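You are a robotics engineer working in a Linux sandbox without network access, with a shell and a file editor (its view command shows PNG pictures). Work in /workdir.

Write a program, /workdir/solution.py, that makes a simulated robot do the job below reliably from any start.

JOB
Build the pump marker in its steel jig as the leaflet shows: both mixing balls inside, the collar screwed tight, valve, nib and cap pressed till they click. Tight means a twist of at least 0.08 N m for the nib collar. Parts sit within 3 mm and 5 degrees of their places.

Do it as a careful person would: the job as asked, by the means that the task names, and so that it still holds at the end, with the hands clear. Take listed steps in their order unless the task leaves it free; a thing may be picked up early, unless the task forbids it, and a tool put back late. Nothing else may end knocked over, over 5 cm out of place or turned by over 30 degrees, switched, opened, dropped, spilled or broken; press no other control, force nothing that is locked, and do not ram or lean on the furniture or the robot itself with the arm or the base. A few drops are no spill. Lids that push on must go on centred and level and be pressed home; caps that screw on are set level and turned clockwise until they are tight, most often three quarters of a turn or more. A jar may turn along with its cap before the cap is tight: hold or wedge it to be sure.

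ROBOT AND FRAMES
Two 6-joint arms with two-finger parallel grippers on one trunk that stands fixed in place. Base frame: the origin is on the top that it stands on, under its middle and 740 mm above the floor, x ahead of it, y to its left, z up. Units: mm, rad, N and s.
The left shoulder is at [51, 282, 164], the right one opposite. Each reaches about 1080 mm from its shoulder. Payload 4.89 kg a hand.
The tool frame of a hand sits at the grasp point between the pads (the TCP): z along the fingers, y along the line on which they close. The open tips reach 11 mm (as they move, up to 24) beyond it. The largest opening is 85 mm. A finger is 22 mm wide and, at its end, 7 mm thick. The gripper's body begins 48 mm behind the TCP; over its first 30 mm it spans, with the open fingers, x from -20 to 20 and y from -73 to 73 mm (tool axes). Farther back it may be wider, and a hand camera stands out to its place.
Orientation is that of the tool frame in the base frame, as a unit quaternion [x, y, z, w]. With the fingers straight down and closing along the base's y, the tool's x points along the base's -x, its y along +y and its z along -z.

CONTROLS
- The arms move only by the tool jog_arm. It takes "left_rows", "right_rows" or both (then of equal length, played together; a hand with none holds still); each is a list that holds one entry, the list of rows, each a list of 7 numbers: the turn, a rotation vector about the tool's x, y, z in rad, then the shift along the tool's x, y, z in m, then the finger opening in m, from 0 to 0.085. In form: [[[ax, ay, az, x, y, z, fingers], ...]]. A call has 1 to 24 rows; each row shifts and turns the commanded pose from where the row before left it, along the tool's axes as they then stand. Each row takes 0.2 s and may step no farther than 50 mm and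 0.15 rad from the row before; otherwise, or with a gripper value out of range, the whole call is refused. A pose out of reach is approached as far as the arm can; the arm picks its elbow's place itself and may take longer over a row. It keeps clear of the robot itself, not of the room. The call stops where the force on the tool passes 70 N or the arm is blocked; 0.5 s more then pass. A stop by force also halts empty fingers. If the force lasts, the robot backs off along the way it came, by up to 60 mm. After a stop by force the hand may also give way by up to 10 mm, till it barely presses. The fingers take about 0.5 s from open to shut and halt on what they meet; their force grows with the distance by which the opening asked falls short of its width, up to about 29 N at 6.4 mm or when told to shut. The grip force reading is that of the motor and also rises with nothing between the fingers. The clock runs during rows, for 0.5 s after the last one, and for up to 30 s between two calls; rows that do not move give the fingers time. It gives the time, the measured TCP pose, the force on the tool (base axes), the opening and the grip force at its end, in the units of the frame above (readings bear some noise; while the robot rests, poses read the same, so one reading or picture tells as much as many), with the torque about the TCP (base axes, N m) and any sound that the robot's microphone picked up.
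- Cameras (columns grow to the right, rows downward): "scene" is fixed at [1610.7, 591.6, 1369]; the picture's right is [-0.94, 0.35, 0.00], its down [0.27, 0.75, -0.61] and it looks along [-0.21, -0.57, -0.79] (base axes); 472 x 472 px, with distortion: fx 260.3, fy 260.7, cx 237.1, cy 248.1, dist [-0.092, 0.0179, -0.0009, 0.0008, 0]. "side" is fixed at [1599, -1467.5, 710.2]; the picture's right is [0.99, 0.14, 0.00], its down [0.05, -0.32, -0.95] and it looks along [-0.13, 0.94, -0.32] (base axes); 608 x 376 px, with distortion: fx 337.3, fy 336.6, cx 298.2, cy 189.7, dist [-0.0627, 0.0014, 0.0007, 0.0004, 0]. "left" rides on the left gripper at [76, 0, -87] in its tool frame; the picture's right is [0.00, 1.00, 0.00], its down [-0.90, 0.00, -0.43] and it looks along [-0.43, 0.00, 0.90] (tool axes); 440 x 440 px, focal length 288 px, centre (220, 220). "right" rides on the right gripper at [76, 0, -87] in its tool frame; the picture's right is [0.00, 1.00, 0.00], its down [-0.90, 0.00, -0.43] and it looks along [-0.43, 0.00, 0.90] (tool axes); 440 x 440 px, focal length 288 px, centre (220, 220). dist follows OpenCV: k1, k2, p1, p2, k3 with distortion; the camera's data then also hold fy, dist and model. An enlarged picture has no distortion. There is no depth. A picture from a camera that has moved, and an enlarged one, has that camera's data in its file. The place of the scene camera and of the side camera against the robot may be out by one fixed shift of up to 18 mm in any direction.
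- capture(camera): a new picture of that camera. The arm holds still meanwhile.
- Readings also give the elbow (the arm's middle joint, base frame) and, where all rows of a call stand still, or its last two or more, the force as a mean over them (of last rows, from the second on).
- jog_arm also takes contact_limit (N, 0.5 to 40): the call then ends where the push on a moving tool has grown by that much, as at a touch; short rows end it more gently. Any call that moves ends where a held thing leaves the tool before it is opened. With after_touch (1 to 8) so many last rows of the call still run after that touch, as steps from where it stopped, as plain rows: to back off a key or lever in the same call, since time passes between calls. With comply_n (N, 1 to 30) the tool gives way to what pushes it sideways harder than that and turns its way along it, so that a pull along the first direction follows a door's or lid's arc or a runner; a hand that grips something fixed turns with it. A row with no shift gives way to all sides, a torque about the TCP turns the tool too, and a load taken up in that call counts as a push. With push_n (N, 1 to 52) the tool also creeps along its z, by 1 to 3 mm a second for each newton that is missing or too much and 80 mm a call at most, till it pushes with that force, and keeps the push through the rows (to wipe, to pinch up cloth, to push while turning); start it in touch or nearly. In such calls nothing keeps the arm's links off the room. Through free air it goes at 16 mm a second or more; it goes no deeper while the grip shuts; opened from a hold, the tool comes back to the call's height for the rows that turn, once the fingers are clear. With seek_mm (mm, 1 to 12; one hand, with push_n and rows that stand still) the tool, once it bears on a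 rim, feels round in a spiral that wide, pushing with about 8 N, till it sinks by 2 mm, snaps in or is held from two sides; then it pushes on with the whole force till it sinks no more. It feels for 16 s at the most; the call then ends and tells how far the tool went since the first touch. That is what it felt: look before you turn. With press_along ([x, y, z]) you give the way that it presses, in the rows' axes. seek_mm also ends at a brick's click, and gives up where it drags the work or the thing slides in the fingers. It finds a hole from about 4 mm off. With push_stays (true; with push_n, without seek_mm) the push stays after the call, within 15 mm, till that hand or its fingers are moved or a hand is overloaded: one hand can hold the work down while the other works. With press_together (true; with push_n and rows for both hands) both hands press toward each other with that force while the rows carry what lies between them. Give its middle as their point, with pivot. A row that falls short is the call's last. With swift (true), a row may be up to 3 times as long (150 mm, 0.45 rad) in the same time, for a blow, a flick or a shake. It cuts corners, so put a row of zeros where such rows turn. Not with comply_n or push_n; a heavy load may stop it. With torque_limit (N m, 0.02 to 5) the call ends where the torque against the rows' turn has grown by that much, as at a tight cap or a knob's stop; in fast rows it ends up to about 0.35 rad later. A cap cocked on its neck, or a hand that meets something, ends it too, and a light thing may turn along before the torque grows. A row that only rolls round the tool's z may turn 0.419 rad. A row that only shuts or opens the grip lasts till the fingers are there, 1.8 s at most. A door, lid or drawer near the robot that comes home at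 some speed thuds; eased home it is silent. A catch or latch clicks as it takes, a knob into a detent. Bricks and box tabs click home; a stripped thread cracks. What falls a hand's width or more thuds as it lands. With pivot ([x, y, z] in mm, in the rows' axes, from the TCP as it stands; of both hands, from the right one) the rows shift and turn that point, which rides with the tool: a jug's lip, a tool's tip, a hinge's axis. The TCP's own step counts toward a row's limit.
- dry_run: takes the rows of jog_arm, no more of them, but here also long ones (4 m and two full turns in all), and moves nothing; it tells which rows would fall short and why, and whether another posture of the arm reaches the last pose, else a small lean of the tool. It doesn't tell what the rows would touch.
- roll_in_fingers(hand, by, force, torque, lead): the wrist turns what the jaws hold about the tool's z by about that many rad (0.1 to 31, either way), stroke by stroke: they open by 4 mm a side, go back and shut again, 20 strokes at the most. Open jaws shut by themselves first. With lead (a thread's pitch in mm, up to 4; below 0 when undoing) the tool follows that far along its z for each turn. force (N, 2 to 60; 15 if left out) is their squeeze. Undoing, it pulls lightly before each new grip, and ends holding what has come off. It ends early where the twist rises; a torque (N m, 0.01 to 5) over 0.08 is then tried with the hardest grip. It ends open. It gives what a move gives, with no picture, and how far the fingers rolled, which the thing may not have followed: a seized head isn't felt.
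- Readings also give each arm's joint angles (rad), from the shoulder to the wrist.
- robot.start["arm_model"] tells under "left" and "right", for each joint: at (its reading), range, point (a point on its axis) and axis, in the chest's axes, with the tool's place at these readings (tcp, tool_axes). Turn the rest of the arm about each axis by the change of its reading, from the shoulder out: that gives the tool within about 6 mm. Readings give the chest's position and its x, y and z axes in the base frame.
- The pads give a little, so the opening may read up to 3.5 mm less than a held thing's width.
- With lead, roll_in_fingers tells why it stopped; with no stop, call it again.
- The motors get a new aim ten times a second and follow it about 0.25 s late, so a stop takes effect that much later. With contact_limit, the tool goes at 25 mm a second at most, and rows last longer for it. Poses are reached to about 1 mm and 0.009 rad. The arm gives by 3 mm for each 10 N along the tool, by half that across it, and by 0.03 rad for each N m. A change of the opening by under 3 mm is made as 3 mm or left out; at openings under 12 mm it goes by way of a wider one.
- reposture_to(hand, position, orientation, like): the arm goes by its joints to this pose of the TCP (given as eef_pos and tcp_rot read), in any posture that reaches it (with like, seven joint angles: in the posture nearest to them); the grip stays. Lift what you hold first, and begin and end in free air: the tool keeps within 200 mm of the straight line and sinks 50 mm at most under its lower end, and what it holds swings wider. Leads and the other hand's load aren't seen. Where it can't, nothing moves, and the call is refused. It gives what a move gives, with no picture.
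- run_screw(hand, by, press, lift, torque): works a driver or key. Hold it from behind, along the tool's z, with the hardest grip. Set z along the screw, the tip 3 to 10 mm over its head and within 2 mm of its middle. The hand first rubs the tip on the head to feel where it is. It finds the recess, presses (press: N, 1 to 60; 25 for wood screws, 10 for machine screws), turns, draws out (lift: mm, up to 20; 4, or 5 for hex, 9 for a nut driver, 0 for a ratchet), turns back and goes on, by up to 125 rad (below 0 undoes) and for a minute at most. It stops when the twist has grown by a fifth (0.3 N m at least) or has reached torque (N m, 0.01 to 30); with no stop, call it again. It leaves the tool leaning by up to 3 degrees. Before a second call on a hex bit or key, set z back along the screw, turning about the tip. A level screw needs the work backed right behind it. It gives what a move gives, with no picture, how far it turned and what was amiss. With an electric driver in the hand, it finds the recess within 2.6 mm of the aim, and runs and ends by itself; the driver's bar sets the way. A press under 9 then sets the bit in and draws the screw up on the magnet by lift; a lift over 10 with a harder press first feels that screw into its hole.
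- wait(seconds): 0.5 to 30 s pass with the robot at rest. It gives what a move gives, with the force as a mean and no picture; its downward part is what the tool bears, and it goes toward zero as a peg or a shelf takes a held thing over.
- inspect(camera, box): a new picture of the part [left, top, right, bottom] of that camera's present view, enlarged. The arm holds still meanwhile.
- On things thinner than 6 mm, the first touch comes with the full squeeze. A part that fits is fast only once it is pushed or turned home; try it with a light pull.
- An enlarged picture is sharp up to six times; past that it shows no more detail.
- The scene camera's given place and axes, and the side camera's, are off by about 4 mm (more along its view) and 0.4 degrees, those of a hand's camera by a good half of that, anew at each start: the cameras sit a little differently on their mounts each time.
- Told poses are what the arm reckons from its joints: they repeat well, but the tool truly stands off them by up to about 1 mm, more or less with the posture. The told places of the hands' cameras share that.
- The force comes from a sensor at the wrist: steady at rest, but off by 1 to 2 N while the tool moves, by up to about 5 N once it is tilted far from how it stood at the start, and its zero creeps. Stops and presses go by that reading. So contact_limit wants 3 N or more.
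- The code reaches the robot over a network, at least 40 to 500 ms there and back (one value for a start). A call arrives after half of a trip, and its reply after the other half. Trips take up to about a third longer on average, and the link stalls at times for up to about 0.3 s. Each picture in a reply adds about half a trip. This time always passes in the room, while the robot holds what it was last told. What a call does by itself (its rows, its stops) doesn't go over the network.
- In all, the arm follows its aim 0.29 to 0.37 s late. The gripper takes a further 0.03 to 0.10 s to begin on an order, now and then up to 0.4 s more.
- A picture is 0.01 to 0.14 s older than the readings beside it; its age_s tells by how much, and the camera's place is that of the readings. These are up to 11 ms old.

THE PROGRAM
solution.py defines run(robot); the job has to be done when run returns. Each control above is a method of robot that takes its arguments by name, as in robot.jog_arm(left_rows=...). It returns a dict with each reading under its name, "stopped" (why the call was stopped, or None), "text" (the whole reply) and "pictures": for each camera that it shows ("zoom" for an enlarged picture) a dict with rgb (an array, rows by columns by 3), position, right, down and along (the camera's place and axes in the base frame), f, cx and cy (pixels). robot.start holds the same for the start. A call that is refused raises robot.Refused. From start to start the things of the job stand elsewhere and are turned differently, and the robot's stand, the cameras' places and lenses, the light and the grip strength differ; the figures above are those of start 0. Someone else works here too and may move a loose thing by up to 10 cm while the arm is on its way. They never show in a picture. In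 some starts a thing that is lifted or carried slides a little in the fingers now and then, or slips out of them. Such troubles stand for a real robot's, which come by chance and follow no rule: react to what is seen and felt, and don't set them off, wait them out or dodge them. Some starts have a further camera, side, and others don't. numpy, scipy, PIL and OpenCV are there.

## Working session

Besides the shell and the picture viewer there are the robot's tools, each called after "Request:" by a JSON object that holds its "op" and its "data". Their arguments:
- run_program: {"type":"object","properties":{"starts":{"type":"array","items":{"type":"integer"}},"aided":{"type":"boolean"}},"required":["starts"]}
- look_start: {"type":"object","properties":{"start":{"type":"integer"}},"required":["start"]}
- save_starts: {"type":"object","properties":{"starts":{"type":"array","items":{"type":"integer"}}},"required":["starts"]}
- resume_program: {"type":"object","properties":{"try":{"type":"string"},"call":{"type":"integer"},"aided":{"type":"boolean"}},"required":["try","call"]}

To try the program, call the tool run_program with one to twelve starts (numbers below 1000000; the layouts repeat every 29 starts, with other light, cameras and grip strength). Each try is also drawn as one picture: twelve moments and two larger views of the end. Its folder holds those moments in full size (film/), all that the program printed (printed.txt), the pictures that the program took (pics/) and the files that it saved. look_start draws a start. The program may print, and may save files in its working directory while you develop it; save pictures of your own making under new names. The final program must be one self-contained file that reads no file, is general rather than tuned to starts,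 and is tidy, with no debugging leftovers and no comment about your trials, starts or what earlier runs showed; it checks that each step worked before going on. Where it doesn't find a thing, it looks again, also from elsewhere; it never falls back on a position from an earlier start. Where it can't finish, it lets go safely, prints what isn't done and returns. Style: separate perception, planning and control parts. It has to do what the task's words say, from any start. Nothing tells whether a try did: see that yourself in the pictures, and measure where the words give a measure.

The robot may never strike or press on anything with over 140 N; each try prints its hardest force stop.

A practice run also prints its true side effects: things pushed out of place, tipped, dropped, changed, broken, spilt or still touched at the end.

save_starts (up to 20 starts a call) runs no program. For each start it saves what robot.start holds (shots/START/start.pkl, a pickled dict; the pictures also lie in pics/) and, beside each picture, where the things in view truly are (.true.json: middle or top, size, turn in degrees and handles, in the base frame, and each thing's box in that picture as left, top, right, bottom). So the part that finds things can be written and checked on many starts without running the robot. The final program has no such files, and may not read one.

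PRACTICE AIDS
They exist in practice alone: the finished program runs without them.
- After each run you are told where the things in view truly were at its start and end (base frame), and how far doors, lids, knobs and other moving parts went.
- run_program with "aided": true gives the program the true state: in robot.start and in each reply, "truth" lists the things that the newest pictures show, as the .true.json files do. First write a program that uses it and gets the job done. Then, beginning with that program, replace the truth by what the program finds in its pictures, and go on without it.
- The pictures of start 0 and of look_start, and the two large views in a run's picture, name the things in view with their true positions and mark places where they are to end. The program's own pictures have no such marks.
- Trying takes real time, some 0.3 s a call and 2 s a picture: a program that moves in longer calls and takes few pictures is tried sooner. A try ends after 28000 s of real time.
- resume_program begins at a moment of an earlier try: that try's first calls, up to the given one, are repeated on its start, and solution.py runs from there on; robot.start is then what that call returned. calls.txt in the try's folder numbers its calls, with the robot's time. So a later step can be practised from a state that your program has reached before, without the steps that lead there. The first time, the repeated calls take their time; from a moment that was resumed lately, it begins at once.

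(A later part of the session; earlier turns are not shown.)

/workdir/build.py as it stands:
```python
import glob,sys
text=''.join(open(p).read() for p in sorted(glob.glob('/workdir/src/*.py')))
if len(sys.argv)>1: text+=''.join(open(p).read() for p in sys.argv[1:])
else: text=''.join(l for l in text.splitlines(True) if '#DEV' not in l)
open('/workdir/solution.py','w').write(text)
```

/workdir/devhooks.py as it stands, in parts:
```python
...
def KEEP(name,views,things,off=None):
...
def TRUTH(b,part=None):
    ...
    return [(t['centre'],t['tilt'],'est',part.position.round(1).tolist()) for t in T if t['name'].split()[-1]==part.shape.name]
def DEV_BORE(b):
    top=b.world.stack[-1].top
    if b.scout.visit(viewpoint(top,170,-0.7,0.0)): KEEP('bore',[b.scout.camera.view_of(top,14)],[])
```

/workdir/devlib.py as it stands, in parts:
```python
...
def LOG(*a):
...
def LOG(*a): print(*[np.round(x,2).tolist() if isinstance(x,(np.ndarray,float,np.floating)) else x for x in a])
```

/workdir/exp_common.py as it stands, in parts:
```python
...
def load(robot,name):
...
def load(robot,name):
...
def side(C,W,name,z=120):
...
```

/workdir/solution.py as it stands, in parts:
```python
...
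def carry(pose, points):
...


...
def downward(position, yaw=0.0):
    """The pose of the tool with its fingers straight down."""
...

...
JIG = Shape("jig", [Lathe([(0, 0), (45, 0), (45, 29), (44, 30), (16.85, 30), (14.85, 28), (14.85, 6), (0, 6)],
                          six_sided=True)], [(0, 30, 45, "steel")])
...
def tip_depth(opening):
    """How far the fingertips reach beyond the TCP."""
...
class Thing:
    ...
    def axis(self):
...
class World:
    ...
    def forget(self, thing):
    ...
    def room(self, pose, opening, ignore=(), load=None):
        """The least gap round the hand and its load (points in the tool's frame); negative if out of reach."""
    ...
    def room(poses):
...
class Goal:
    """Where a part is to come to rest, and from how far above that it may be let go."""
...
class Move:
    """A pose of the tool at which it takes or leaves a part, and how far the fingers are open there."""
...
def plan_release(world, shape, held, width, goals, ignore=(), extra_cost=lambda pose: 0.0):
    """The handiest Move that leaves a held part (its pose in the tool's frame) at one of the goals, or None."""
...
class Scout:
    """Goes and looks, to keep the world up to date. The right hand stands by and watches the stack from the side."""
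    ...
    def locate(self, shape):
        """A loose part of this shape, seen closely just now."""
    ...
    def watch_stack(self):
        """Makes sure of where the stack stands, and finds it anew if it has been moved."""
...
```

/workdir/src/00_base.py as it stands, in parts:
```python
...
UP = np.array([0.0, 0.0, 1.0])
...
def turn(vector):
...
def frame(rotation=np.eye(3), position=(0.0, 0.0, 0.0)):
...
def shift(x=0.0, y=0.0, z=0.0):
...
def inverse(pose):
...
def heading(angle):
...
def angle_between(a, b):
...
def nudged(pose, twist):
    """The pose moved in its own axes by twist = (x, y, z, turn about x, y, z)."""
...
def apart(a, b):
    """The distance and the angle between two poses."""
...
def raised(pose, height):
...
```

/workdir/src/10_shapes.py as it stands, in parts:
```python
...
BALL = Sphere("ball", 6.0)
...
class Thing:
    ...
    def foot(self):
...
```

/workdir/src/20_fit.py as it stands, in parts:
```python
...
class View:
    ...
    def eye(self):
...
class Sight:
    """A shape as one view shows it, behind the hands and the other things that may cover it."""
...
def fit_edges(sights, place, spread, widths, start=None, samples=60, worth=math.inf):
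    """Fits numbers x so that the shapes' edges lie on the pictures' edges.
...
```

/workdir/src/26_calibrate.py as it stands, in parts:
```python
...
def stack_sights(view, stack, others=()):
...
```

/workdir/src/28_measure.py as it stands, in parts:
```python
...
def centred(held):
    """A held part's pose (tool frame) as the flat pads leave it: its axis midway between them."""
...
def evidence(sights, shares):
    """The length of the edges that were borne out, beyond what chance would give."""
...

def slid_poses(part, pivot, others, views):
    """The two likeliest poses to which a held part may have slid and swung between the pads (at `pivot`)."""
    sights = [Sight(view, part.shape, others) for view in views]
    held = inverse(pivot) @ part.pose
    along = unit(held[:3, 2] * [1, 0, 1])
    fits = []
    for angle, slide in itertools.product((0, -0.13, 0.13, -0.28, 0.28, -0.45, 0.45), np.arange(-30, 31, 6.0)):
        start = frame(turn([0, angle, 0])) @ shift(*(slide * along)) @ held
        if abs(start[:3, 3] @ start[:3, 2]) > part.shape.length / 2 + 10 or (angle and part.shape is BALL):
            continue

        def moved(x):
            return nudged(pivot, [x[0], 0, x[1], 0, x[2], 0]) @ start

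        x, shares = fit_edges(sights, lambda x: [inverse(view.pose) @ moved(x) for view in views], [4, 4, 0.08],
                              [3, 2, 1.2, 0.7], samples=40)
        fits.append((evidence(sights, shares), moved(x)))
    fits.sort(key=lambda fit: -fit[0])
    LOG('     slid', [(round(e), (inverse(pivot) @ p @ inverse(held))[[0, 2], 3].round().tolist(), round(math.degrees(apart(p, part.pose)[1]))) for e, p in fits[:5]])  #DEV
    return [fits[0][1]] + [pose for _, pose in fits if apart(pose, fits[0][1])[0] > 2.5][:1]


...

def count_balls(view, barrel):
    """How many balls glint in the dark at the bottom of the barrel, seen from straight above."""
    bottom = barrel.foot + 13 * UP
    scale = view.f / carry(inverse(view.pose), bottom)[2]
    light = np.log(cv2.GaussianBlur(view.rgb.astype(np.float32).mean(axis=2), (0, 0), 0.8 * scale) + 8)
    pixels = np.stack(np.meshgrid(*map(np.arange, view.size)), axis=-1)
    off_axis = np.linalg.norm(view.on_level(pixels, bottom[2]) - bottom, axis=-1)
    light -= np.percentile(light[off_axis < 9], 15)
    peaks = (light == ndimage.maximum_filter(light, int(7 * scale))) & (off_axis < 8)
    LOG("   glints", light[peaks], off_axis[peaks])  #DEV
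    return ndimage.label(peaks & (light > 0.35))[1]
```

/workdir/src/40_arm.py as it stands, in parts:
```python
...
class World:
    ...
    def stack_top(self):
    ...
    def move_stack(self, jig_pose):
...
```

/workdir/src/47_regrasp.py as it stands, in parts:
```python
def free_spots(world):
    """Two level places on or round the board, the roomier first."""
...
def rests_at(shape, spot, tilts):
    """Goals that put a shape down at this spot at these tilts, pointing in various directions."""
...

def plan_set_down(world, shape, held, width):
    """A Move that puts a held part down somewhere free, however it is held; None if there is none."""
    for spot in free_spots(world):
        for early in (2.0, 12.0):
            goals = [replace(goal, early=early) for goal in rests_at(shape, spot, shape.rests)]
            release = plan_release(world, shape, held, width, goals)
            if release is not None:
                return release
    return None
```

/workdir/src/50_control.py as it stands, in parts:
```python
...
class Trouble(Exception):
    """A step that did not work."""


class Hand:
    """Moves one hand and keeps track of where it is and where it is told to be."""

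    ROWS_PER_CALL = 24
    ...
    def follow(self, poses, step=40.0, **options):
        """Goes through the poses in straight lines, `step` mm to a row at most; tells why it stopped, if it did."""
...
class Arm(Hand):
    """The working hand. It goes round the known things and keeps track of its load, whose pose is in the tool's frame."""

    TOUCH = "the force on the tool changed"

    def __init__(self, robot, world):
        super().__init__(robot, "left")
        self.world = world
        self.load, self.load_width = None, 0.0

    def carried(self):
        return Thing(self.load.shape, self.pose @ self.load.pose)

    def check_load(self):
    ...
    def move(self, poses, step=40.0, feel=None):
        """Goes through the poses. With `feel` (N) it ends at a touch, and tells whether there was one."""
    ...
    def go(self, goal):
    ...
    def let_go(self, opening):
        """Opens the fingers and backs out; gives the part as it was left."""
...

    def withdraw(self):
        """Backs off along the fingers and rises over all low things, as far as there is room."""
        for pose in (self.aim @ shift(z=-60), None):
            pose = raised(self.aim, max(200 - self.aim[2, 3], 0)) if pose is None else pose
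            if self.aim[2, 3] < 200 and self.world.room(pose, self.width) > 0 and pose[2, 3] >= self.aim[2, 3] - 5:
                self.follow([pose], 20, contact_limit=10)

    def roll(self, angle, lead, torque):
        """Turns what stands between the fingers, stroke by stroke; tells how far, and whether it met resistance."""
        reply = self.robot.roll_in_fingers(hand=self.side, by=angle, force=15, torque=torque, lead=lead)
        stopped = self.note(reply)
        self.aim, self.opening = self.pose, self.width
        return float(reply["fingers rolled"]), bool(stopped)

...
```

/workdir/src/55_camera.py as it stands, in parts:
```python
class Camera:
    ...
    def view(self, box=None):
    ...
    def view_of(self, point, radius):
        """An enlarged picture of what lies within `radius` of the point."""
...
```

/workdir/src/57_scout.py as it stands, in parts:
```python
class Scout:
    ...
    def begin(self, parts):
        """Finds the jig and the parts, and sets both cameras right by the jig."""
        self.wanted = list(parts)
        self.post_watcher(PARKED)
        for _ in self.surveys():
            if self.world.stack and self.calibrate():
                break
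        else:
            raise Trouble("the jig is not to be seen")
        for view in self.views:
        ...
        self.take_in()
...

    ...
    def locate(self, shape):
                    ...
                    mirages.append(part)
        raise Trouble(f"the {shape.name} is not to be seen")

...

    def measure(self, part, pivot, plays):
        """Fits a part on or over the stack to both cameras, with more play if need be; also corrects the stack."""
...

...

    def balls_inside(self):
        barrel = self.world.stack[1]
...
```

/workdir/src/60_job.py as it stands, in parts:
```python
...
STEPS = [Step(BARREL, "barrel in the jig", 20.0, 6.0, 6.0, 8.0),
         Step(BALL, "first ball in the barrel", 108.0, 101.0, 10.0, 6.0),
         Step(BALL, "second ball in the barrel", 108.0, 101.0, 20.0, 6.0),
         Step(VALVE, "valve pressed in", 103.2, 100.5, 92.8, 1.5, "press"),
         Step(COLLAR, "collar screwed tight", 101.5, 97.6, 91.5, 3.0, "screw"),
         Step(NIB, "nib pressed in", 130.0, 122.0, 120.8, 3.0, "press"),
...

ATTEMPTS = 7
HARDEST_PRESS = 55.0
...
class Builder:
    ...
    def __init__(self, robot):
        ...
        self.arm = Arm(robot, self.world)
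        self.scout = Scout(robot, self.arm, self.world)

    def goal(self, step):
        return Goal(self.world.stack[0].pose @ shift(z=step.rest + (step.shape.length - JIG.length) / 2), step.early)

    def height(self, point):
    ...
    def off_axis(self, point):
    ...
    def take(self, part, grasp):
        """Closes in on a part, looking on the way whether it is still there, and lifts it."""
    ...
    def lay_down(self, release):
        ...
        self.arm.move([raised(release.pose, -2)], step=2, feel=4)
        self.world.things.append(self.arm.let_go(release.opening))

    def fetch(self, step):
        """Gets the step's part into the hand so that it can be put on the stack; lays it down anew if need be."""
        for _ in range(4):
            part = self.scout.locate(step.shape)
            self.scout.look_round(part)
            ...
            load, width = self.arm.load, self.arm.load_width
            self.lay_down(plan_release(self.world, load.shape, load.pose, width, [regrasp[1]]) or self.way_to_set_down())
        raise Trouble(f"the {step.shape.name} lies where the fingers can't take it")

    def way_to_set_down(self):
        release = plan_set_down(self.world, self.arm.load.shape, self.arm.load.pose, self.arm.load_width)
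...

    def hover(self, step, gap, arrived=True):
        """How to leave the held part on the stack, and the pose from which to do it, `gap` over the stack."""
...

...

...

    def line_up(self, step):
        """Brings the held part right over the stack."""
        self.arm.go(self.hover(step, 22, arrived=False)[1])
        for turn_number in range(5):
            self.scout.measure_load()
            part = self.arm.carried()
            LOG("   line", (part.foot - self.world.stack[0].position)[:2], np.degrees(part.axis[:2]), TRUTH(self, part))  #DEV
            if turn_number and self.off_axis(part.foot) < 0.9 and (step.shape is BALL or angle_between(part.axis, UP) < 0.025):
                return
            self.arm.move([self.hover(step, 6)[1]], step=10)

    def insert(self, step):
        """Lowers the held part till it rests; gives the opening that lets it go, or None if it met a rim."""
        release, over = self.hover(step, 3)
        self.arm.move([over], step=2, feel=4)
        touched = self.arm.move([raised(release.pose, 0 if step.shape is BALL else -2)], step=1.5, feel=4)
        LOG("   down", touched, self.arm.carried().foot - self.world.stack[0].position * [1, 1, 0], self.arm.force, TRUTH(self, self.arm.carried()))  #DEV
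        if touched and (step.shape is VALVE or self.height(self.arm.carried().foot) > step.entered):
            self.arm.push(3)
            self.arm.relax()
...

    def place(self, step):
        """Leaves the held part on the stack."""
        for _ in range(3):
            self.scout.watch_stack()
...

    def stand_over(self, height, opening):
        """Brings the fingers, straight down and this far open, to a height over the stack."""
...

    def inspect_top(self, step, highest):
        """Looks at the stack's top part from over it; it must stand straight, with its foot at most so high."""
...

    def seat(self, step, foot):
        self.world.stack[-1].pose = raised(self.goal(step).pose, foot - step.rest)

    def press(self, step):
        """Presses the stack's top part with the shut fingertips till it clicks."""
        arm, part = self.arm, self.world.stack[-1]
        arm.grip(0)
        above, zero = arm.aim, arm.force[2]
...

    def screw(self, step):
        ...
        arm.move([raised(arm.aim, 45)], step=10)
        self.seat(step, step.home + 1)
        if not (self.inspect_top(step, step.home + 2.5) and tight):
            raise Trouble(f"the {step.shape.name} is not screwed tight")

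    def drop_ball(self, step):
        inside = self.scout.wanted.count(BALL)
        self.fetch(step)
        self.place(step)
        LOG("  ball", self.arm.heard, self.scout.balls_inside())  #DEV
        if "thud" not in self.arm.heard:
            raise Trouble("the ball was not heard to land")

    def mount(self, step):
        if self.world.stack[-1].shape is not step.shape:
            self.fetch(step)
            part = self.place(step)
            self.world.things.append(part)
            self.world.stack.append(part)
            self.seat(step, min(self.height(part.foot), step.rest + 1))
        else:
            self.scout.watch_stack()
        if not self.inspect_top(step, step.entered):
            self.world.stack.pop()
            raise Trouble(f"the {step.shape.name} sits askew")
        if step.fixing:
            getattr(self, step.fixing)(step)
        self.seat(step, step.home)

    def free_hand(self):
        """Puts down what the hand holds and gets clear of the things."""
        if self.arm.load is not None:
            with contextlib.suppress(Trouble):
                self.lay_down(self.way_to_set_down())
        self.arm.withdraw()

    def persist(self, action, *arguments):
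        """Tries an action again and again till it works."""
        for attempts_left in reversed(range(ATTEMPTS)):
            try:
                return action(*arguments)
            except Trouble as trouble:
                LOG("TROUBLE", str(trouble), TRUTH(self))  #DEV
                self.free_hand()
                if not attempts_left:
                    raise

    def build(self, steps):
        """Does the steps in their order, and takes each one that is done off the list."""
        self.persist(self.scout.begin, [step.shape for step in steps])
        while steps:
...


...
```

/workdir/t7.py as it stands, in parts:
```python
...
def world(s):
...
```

```bash
cd /workdir && python3 - <<'EOF'
import re
p='src/57_scout.py'; s=open(p).read()
a=s.index('    def measure(self, part, pivot, plays):'); b=s.index('    def balls_inside(self):')
s=s[:a]+'''    def measure(self, part, pivot, play, other_poses):
        """Fits a part on or over the stack to both cameras; also corrects the stack's place.

        It may have moved about `pivot` by `play`, or be near one of other_poses(part, pivot, stack, views).
        """
        top = self.world.stack_top()
        low, high = min(top - 25, part.foot[2]), max(part.top[2], top)
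        middle = self.world.stack[0].position * [1, 1, 0] + UP * (low + high) / 2
        near, far = (camera.view_of(middle, (high - low) / 2 + 8) for camera in (self.camera, self.side_camera))
        stack = self.world.stack[1:] or self.world.stack
        best = fit_on_stack(part, pivot, play, stack, near, far)
        for pose in other_poses(part, pivot, stack, [near, far]):
            if max(np.divide(apart(pose, best.part.pose), (1.5, 0.04))) > 1:
                other = fit_on_stack(Thing(part.shape, pose), pivot, play, stack, near, far)
                best = other if other.evidence > 1.15 * max(best.evidence, 0) + 2 else best
        KEEP("measure_" + part.shape.name, [near, far], [best.part] + stack, best.offset)  #DEV
        if best.stack_score < 0.25:
            raise Trouble("the stack is no longer where it was")
        self.world.move_stack(shift(*best.offset[:2]) @ self.world.stack[0].pose)
        self.side_camera.correction = inverse(far.told) @ shift(*best.offset[:2]) @ far.pose
        return best.part

    def measure_load(self):
        """Measures how the part now sits in the fingers, over the stack."""
        part = self.measure(self.arm.carried(), self.arm.pose @ shift(z=16), [2.5, 0.3, 2.5, 0.01, 0.05, 0.01], slid_poses)
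        if part.score < 0.3:
            raise Trouble(f"the {part.shape.name} is not to be seen in the fingers")
        self.arm.load.pose = centred(inverse(self.arm.pose) @ part.pose)

    def measure_top(self, part):
        """How a part, not counted to the stack yet, sits on top of it; None if it isn't there."""
        seen = self.measure(part, part.pose, [1.5, 1.5, 2.0, 0.03, 0.03, 0.03], perched_poses)
        return seen if seen.score >= self.SEEN else None

'''+s[b:]
s=s.replace('''        raise Trouble(f"the {shape.name} is not to be seen")''','''        raise Missing(f"the {shape.name} is not to be seen")''')
s=s.replace('''        raise Trouble("the jig is not to be seen")''','''        raise Missing("the jig is not to be seen")''')
open(p,'w').write(s)

p='src/50_control.py'; s=open(p).read()
s=s.replace('''    """A step that did not work."""
''','''    """A step that did not work."""


class Missing(Trouble):
    """A thing that a search of the whole bench did not turn up."""
''')
open(p,'w').write(s)

p='src/28_measure.py'; s=open(p).read()
a=s.index('def slid_poses'); b=s.index('def count_balls')
s=s[:a]+'''def likeliest_poses(shape, starts, spread, pivot, others, views):
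    """The two best poses that coarse fits find from many starts; each may move about `pivot` by `spread`."""
    sights = [Sight(view, shape, others) for view in views]
    free = np.flatnonzero(spread)
    fits = []
    for start in starts:
        def moved(x):
            return nudged(pivot, np.eye(6)[free].T @ x) @ inverse(pivot) @ start

        x, shares = fit_edges(sights, lambda x: [inverse(view.pose) @ moved(x) for view in views],
                              np.take(spread, free), [3, 2, 1.2, 0.7], samples=40)
        fits.append((evidence(sights, shares), moved(x)))
    fits.sort(key=lambda fit: -fit[0])
    LOG('      others', [(round(e), (inverse(pivot) @ p)[:3, 3].round().tolist(), round(math.degrees(angle_between(p[:3, 2], UP)))) for e, p in fits[:4]])  #DEV
    return [fits[0][1]] + [pose for _, pose in fits if apart(pose, fits[0][1])[0] > 2.5][:1]


def slid_poses(part, pivot, others, views):
    """The likeliest poses to which a held part may have slid and swung between the pads, which are at `pivot`."""
    held = inverse(pivot) @ part.pose
    swings = (0,) if part.shape is BALL else (0, -0.13, 0.13, -0.28, 0.28, -0.45, 0.45)
    starts = [frame(turn([0, swing, 0])) @ held @ shift(z=slide) for swing in swings for slide in np.arange(-30, 31, 6.0)]
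    starts = [pivot @ start for start in starts if abs(start[:3, 3] @ start[:3, 2]) < part.shape.length / 2 + 10]
    return likeliest_poses(part.shape, starts, [4, 0, 4, 0, 0.08, 0], pivot, others, views)


def perched_poses(part, pivot, others, views):
    """The likeliest poses of a part that may sit higher or lower on the stack than expected, or lean."""
    starts = [raised(part.pose, height) for height in (-8, -4, 4, 8, 12, 18, 25)]
    starts += [raised(part.pose, 5) @ frame(turn(0.2 * heading(angle))) for angle in np.arange(6) * math.pi / 3]
    return likeliest_poses(part.shape, starts, [3, 3, 3, 0.08, 0.08, 0], pivot, others, views)


@dataclass
class Measurement:
    """A part over the stack. The near camera has the stack `offset` from its known place."""
    part: Thing
    evidence: float
    offset: np.ndarray
    stack_score: float


def fit_on_stack(part, pivot, play, stack, near, far):
    """Fits a part and the stack under it to a picture from the working hand and one from the side.

    The part may have shifted along and turned about the axes of `pivot` by about `play` (six numbers). The far
    camera is registered to the stack.
    """
    fitted = replace(part)
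    sights = [Sight(view, part.shape, stack) for view in (near, far)]
    sights += [sight for pair in zip(*(stack_sights(view, stack, [fitted]) for view in (near, far))) for sight in pair]

    def place(x):
        eyes = inverse(near.pose), inverse(shift(*(x[6:9] + x[9:12])) @ far.pose)
        fitted.pose = nudged(pivot, x) @ inverse(pivot) @ part.pose
        return [eye @ pose for pose in [fitted.pose] + [shift(*x[6:9]) @ thing.pose for thing in stack] for eye in eyes]

    x, shares = fit_edges(sights, place, [*play, 1.2, 1.2, 0.6, 0.5, 0.5, 0.5], [2, 1.5, 1, 0.6, 0.4, 0.25, 0.2],
                          samples=100, worth=15)
    place(x)
    fitted.score = float(np.average(shares[:2], weights=[sight.seen + 1e-3 for sight in sights[:2]]))
    LOG('     fit', part.shape.name, x[:3], np.degrees(x[3:6]), 'off', x[6:9], x[9:], np.array(shares), round(evidence(sights[:2], shares)))  #DEV
    return Measurement(fitted, evidence(sights[:2], shares), x[6:9], np.reshape(shares[2:], (-1, 2)).mean(axis=1).max())


'''+s[b:]
open(p,'w').write(s)
EOF
cat t10.py; cat dev.py; cat devlib.py | head -60
```

```text
exec(open('dev.py').read())
d=sys.argv[1]
for f in sorted(glob.glob(d+'/k*measure*.jpg'))[:int(sys.argv[2])]:
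    V,T=load_k(f[:len(d)+5]+'.pkl'); part,stack=T[0],T[1:]; tool=V[0].hands[0][0]
    if apart(tool,part.pose)[0]>70 or V[0].hands[0][1]>35: continue
    print(f[len(d):]); t0=time.time()
    p=Thing(part.shape,tool@centred(inverse(tool)@part.pose)); pivot=tool@shift(z=16)
    for pose in [p.pose]+slid_poses(p,pivot,stack,V):
        e,fit,off,sc=fit_on_stack(Thing(p.shape,pose),pivot,np.array([2.5,.3,2.5,.01,.05,.015]),stack,*V); print('   ->',fit.position.round(1),np.degrees(fit.axis[:2]).round(1))
    print(time.time()-t0)
import glob,pickle,json,sys,time,os
for _f in sorted(glob.glob('/workdir/src/*.py')): exec(compile(open(_f).read(),_f,'exec'))
from mont import mont
np.set_printoptions(suppress=True,precision=3,linewidth=200)
exec(open('/workdir/devlib.py').read())

import pickle,time
SHAPES={'jig':JIG,'barrel':BARREL,'ball':BALL,'valve':VALVE,'collar':COLLAR,'nib':NIB,'cap':CAP,'board':BOARD,'leaflet':LEAFLET}
def shape_of(t): return SHAPES.get(t['name'].split()[-1])
def draw(view,shape,pose,hidden=(),im=None,col=(255,255,0)):
    im=view.rgb.copy() if im is None else im
    _,px,_=Sight(view,shape,hidden).outline(inverse(view.pose)@pose,max(0.8,3*(inverse(view.pose)@pose)[2,3]/view.f))
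    for u in px: cv2.circle(im,(int(u[0]*16),int(u[1]*16)),10,col,-1,cv2.LINE_AA,4)
    return im
def LOG(*a):
    with open('log.txt','a') as f: print(*[np.round(x,2).tolist() if isinstance(x,(np.ndarray,float,np.floating)) else x for x in a],file=f)
def load_data(start):
    import glob
    L,data,T=pickle.load(open(sorted(glob.glob('/workdir/runs/*_start%d/data.pkl'%start))[-1],'rb')); out=[]
    for tag,png,told,f,c,hands in data:
        v=View(dict(rgb=cv2.imdecode(png,1),right=told[:3,0],down=told[:3,1],along=told[:3,2],position=told[:3,3],f=f,cx=c[0]+.5,cy=c[1]+.5),hands=hands)
        out.append((tag,v))
    return L,out
def load_k(path):
    V,T=pickle.load(open(path,'rb')); out=[]
    for png,told,pose,f,c,hands in V:
        v=View(dict(rgb=cv2.imdecode(png,1),right=told[:3,0],down=told[:3,1],along=told[:3,2],position=told[:3,3],f=f,cx=c[0]+.5,cy=c[1]+.5),hands=hands); v.pose=pose; out.append(v)
    return out,[Thing(SHAPES[n],p) for n,p in T]
def LOG(*a): print(*[np.round(x,2).tolist() if isinstance(x,(np.ndarray,float,np.floating)) else x for x in a])
```

```bash
cd /workdir && python3 - <<'EOF'
p='src/60_job.py'; s=open(p).read()
def rep(a,b,new):
    global s
    i=s.index(a); j=s.index(b,i); s=s[:i]+new+s[j:]
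s=s.replace('ATTEMPTS = 7','ATTEMPTS = 9')
s=s.replace('''        self.scout = Scout(robot, self.arm, self.world)
''','''        self.scout = Scout(robot, self.arm, self.world)
        self.brought = None         # the step whose part was last known to be at the stack
        self.balls_let_in = 0
''')
s=s.replace('''    def goal(self, step):
        return Goal(self.world.stack[0].pose @ shift(z=step.rest + (step.shape.length - JIG.length) / 2), step.early)
''','''    def seat(self, step, foot):
        """The pose of the step's part on the stack's axis, with its foot at this height."""
        return self.world.stack[0].pose @ shift(z=foot + (step.shape.length - JIG.length) / 2)

    def goal(self, step):
        return Goal(self.seat(step, step.rest), step.early)
''')
s=s.replace('''        self.world.things.append(self.arm.let_go(release.opening))
''','''        self.world.things.append(self.arm.let_go(release.opening))
        self.brought = None
''')
s=s.replace('''        for _ in range(4):
            part = self.scout.locate(step.shape)''','''        if self.arm.load is not None:
            return
        self.brought = None
        for _ in range(4):
            part = self.scout.locate(step.shape)''')
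s=s.replace('''plan_release(self.world, load.shape, load.pose, width, [regrasp[1]]) or self.way_to_set_down())''','''plan_release(self.world, load.shape, load.pose, width, [regrasp[1]])
                          or plan_set_down(self.world, load, width))''')
rep('    def way_to_set_down','    def hover','')
rep('    def line_up','    def insert','''    def line_up(self, step):
        """Brings the held part right over the stack, first from high enough for a part that has slid down."""
        self.arm.go(self.hover(step, 40, arrived=False)[1])
        close = False
        for _ in range(6):
            self.scout.measure_load()
            part = self.arm.carried()
            LOG("   line", (part.foot - self.world.stack[0].position)[:2], part.foot[2], np.degrees(part.axis[:2]), TRUTH(self, part))  #DEV
            if close and self.off_axis(part.foot) < 0.9 and (step.shape is BALL or angle_between(part.axis, UP) < 0.025):
                return
            if part.foot[2] < self.world.stack_top() + 2:
                self.arm.move([raised(self.arm.aim, self.world.stack_top() + 6 - part.foot[2])], step=10)
            close = not self.arm.move([self.hover(step, 6)[1]], step=10, feel=6)
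            if not close:
                self.arm.move([raised(self.arm.aim, 25)], step=10)
        if not close:
            raise Trouble(f"the {step.shape.name} keeps meeting something over the stack")

''')
s=s.replace('''        """Leaves the held part on the stack."""
''','''        """Leaves the held part on the stack; gives it as it was left."""
        self.brought = step
''')
rep('    def inspect_top','    def press','''    def inspect_top(self, step, foot, highest):
        """Tells whether the step's part sits straight on the stack, its foot at most so high; only then it counts to it."""
        for known in [thing for thing in self.world.things if thing.shape is step.shape]:
            self.world.forget(known)
        expected = Thing(step.shape, self.seat(step, foot))
        self.world.things.append(expected)
        self.stand_over(expected.top[2] + 38, 45)
        self.world.forget(expected)
        part = self.scout.measure_top(expected)
        if part is None:
            return False
        LOG("  top", step.shape.name, part.foot - self.world.stack[0].position * [1, 1, 0], np.degrees(part.axis[:2]), part.score, TRUTH(self, part))  #DEV
        self.world.things.append(part)
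        if self.off_axis(part.position) < 3 and angle_between(part.axis, UP) < 0.12 and self.height(part.foot) <= highest:
            self.world.stack.append(part)
        return part in self.world.stack

''')
s=s.replace('''        self.seat(step, step.home + 1)
        if not (self.inspect_top(step, step.home + 2.5) and tight):''','''        if not (self.inspect_top(step, step.home, step.home + 2.5) and tight):''')
rep('    def drop_ball','    def free_hand','''    def drop_ball(self, step):
        """Lets a ball into the barrel. It must be heard to land or be seen inside, or else lie nowhere on the bench."""
        needed = sum(earlier.shape is BALL for earlier in STEPS[:STEPS.index(step) + 1])
        if self.brought is step and self.arm.load is None and self.scout.balls_inside() >= needed:
            return
        try:
            self.fetch(step)
        except Missing:
            if max(self.balls_let_in, self.scout.balls_inside()) >= needed:
                return
            raise
        self.place(step)
        self.balls_let_in += 1
        LOG("  ball", self.arm.heard, self.scout.balls_inside())  #DEV
        if "thud" not in self.arm.heard and self.scout.balls_inside() < needed:
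            raise Trouble("the ball is not to be seen in the barrel")

    def mount(self, step):
        """Sets a part on the stack, unless it already sits there, and fixes it."""
        sits = False
        if self.brought is step and self.arm.load is None:
            self.scout.watch_stack()
            sits = self.inspect_top(step, step.rest, step.entered)
        if not sits:
            self.fetch(step)
            foot = self.height(self.place(step).foot)
            if not self.inspect_top(step, min(foot, step.rest + 1), step.entered):
                raise Trouble(f"the {step.shape.name} does not sit straight on the stack")
        if step.fixing:
            getattr(self, step.fixing)(step)
        self.world.stack[-1].pose = self.seat(step, step.home)

''')
s=s.replace('self.lay_down(self.way_to_set_down())','self.lay_down(plan_set_down(self.world, self.arm.load, self.arm.load_width))')
rep('    def persist','    def build','''    def persist(self, action, *arguments):
        """Tries an action again and again till it works; a vain search of the whole bench counts threefold."""
        attempts = 0
        while True:
            try:
                return action(*arguments)
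            except Trouble as trouble:
                LOG("TROUBLE", str(trouble), TRUTH(self))  #DEV
                self.free_hand()
                attempts += 3 if isinstance(trouble, Missing) else 1
                if attempts >= ATTEMPTS:
                    raise

''')
open(p,'w').write(s)

p='src/47_regrasp.py'; s=open(p).read()
i=s.index('def plan_set_down')
s=s[:i]+'''def plan_set_down(world, load, width):
    """A Move that puts a held part down somewhere free: as it can rest, or else as it hangs with the fingers down."""
    spots = free_spots(world)
    for spot, early in itertools.product(spots, (2.0, 12.0)):
        goals = [replace(goal, early=early) for goal in rests_at(load.shape, spot, load.shape.rests)]
        release = plan_release(world, load.shape, load.pose, width, goals)
        if release is not None:
            return release
    lowest = max(carry(load.pose, load.shape.coarse_skin)[:, 2].max(), tip_depth(width) + 3)
    return Move(downward(spots[0] + UP * lowest), width + 12, width)
'''
open(p,'w').write(s)

p='src/50_control.py'; s=open(p).read()
rep('    def withdraw','    def roll','''    def withdraw(self):
        """Backs off along the fingers and then rises over all low things, as far as there is room."""
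        def retreat(pose):
            if self.aim[2, 3] < self.CLEAR and pose[2, 3] > self.aim[2, 3] - 5 and self.world.room(pose, self.width) > 0:
                self.follow([pose], 20, contact_limit=10)

        retreat(self.aim @ shift(z=-60))
        retreat(raised(self.aim, self.CLEAR - self.aim[2, 3]))

''')
s=s.replace('''    TOUCH = "the force on the tool changed"
''','''    TOUCH = "the force on the tool changed"
    CLEAR = 220.0
''')
open(p,'w').write(s)
p='devhooks.py'; s=open(p).read(); s=s[:s.index('def DEV_BORE')]; open(p,'w').write(s)
EOF
python3 build.py devhooks.py && python3 -c "import solution" && grep -n "way_to_set_down\|plan_set_down" solution.py t*.py
```

```text
solution.py:1453:def plan_set_down(world, load, width):
solution.py:2010:                          or plan_set_down(self.world, load, width))
solution.py:2178:                self.lay_down(plan_set_down(self.world, self.arm.load, self.arm.load_width))
```

Request:
{"op": "run_program", "data": {"starts": [0,1,2,3], "aided": true}}

```text
start 0: the program ran to its end; ended at 998 s after 494 calls; force stops 0; side effects: none; picture: runs/035_start0/film.png
truly, at the start (base frame, mm): steel marker jig middle [483.0, -121.0, 15.0], turned -45.0 degrees; marker barrel middle [493.0, 222.0, 58.0], turned 8.0 degrees; mixing ball middle [407.0, 201.0, 14.0], turned -125.0 degrees; mixing ball middle [487.0, 60.0, 14.0], turned -26.0 degrees; pump valve middle [465.0, 108.0, 19.0], turned 4.0 degrees; nib collar middle [388.0, 111.0, 23.0], turned -36.0 degrees; felt nib middle [513.0, 145.0, 16.0], turned 20.0 degrees; pump marker cap middle [400.0, 14.0, 16.0], turned -35.0 degrees; marker parts board middle [456.0, 140.0, 8.0], turned 89.0 degrees
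truly, at the end (base frame, mm): steel marker jig middle [483.0, -121.0, 15.0], turned -45.0 degrees; marker barrel middle [483.0, -121.0, 56.0], turned -47.0 degrees; nib collar middle [483.0, -121.0, 114.0], turned 148.0 degrees; felt nib middle [483.0, -121.0, 138.0], turned 43.0 degrees; pump marker cap middle [397.0, 15.0, 15.0], turned -35.0 degrees; pump marker leaflet middle [200.0, -62.0, 133.0], turned 97.0 degrees; marker parts board middle [455.0, 141.0, 8.0], turned 89.0 degrees
Stopped, because the jig is not to be seen. Not done: nib pressed in, cap pressed on.

start 1: the program ran to its end; ended at 900 s after 490 calls; force stops 0; side effects: none; picture: runs/035_start1/film.png
truly, at the start (base frame, mm): steel marker jig middle [446.0, 65.0, 15.0], turned 8.0 degrees; marker barrel middle [442.0, 331.0, 58.0], turned 141.0 degrees; mixing ball middle [522.0, 192.0, 6.0], turned 72.0 degrees; mixing ball middle [528.0, 161.0, 6.0], turned -1.0 degrees; pump valve middle [472.0, 156.0, 19.0], turned 15.0 degrees; nib collar middle [389.0, 220.0, 23.0], turned -54.0 degrees; felt nib middle [543.0, 332.0, 8.0], turned 14.0 degrees; pump marker cap middle [378.0, 306.0, 24.0], turned -71.0 degrees; marker parts board middle [440.0, 235.0, 8.0], turned 90.0 degrees
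truly, at the end (base frame, mm): steel marker jig middle [446.0, 65.0, 15.0], turned 8.0 degrees; marker barrel middle [446.0, 65.0, 56.0], turned 65.0 degrees; pump valve middle [446.0, 65.0, 104.0], turned -25.0 degrees; nib collar middle [446.0, 65.0, 114.0], turned 45.0 degrees; felt nib middle [447.0, 257.0, 16.0], turned 12.0 degrees; pump marker cap middle [379.0, 302.0, 23.0], turned -74.0 degrees; marker parts board middle [440.0, 235.0, 8.0], turned 90.0 degrees; pump marker leaflet middle [220.0, 86.0, 133.0], turned 86.0 degrees
Stopped, because the jig is not to be seen. Not done: nib pressed in, cap pressed on.

start 2: the program ran to its end; ended at 1235 s after 579 calls; force stops 0; side effects: none; picture: runs/035_start2/film.png
truly, at the start (base frame, mm): steel marker jig middle [397.0, -116.0, 15.0], turned -52.0 degrees; marker barrel middle [337.0, 64.0, 31.0], turned 85.0 degrees; mixing ball middle [448.0, 136.0, 14.0], turned -11.0 degrees; mixing ball middle [432.0, 95.0, 14.0], turned 162.0 degrees; nib collar middle [490.0, 155.0, 23.0], turned 167.0 degrees; felt nib middle [506.0, 61.0, 16.0], turned 142.0 degrees; pump marker cap middle [439.0, 223.0, 23.0], turned -164.0 degrees; marker parts board middle [448.0, 141.0, 8.0], turned 97.0 degrees; pump marker leaflet middle [203.0, -80.0, 133.0], turned 88.0 degrees
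truly, at the end (base frame, mm): steel marker jig middle [397.0, -116.0, 15.0], turned -52.0 degrees; marker barrel middle [397.0, -116.0, 56.0], turned 65.0 degrees; nib collar middle [397.0, -116.0, 114.0], turned 16.0 degrees; felt nib middle [492.0, 322.0, 8.0], turned 90.0 degrees; pump marker cap middle [439.0, 223.0, 23.0], turned -164.0 degrees; marker parts board middle [448.0, 142.0, 8.0], turned 97.0 degrees; pump marker leaflet middle [203.0, -80.0, 133.0], turned 88.0 degrees
Stopped, because the jig is not to be seen. Not done: nib pressed in, cap pressed on.

start 3: the program ran to its end; ended at 1622 s after 713 calls; force stops 0; side effects: none; picture: runs/035_start3/film.png
truly, at the start (base frame, mm): steel marker jig middle [477.0, 4.0, 15.0], turned 100.0 degrees; marker barrel middle [441.0, 274.0, 58.0], turned -100.0 degrees; mixing ball middle [515.0, 323.0, 14.0], turned -99.0 degrees; mixing ball middle [357.0, 207.0, 6.0], turned -134.0 degrees; pump valve middle [370.0, 150.0, 19.0], turned 176.0 degrees; nib collar middle [455.0, 159.0, 23.0], turned -83.0 degrees; felt nib middle [394.0, 349.0, 11.0], turned 105.0 degrees; pump marker cap middle [511.0, 402.0, 16.0], turned -146.0 degrees; pump marker leaflet middle [209.0, -56.0, 133.0], turned 99.0 degrees; marker parts board middle [440.0, 235.0, 8.0], turned 90.0 degrees; first print browser page middle [187.0, 742.0, 553.0], turned to -44.0 degrees (shut -55.0, open 55.0)
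truly, at the end (base frame, mm): steel marker jig middle [477.0, 4.0, 15.0], turned 100.0 degrees; marker barrel middle [477.0, 4.0, 56.0], turned -140.0 degrees; nib collar middle [477.0, 4.0, 114.0], turned -13.0 degrees; felt nib middle [477.0, 4.0, 137.0], turned 19.0 degrees; pump marker cap middle [466.0, 70.0, 16.0], turned 91.0 degrees; marker parts board middle [440.0, 235.0, 8.0], turned 90.0 degrees; pump marker leaflet middle [209.0, -56.0, 133.0], turned 99.0 degrees
truly, parts that move: first print browser page turns from -55 (shut) to 55 (open) degrees: -44 at the start, -44 to -44 on the way, -44 at the end
Stopped, because the hand met something on its way to the cap. Not done: cap pressed on.
```

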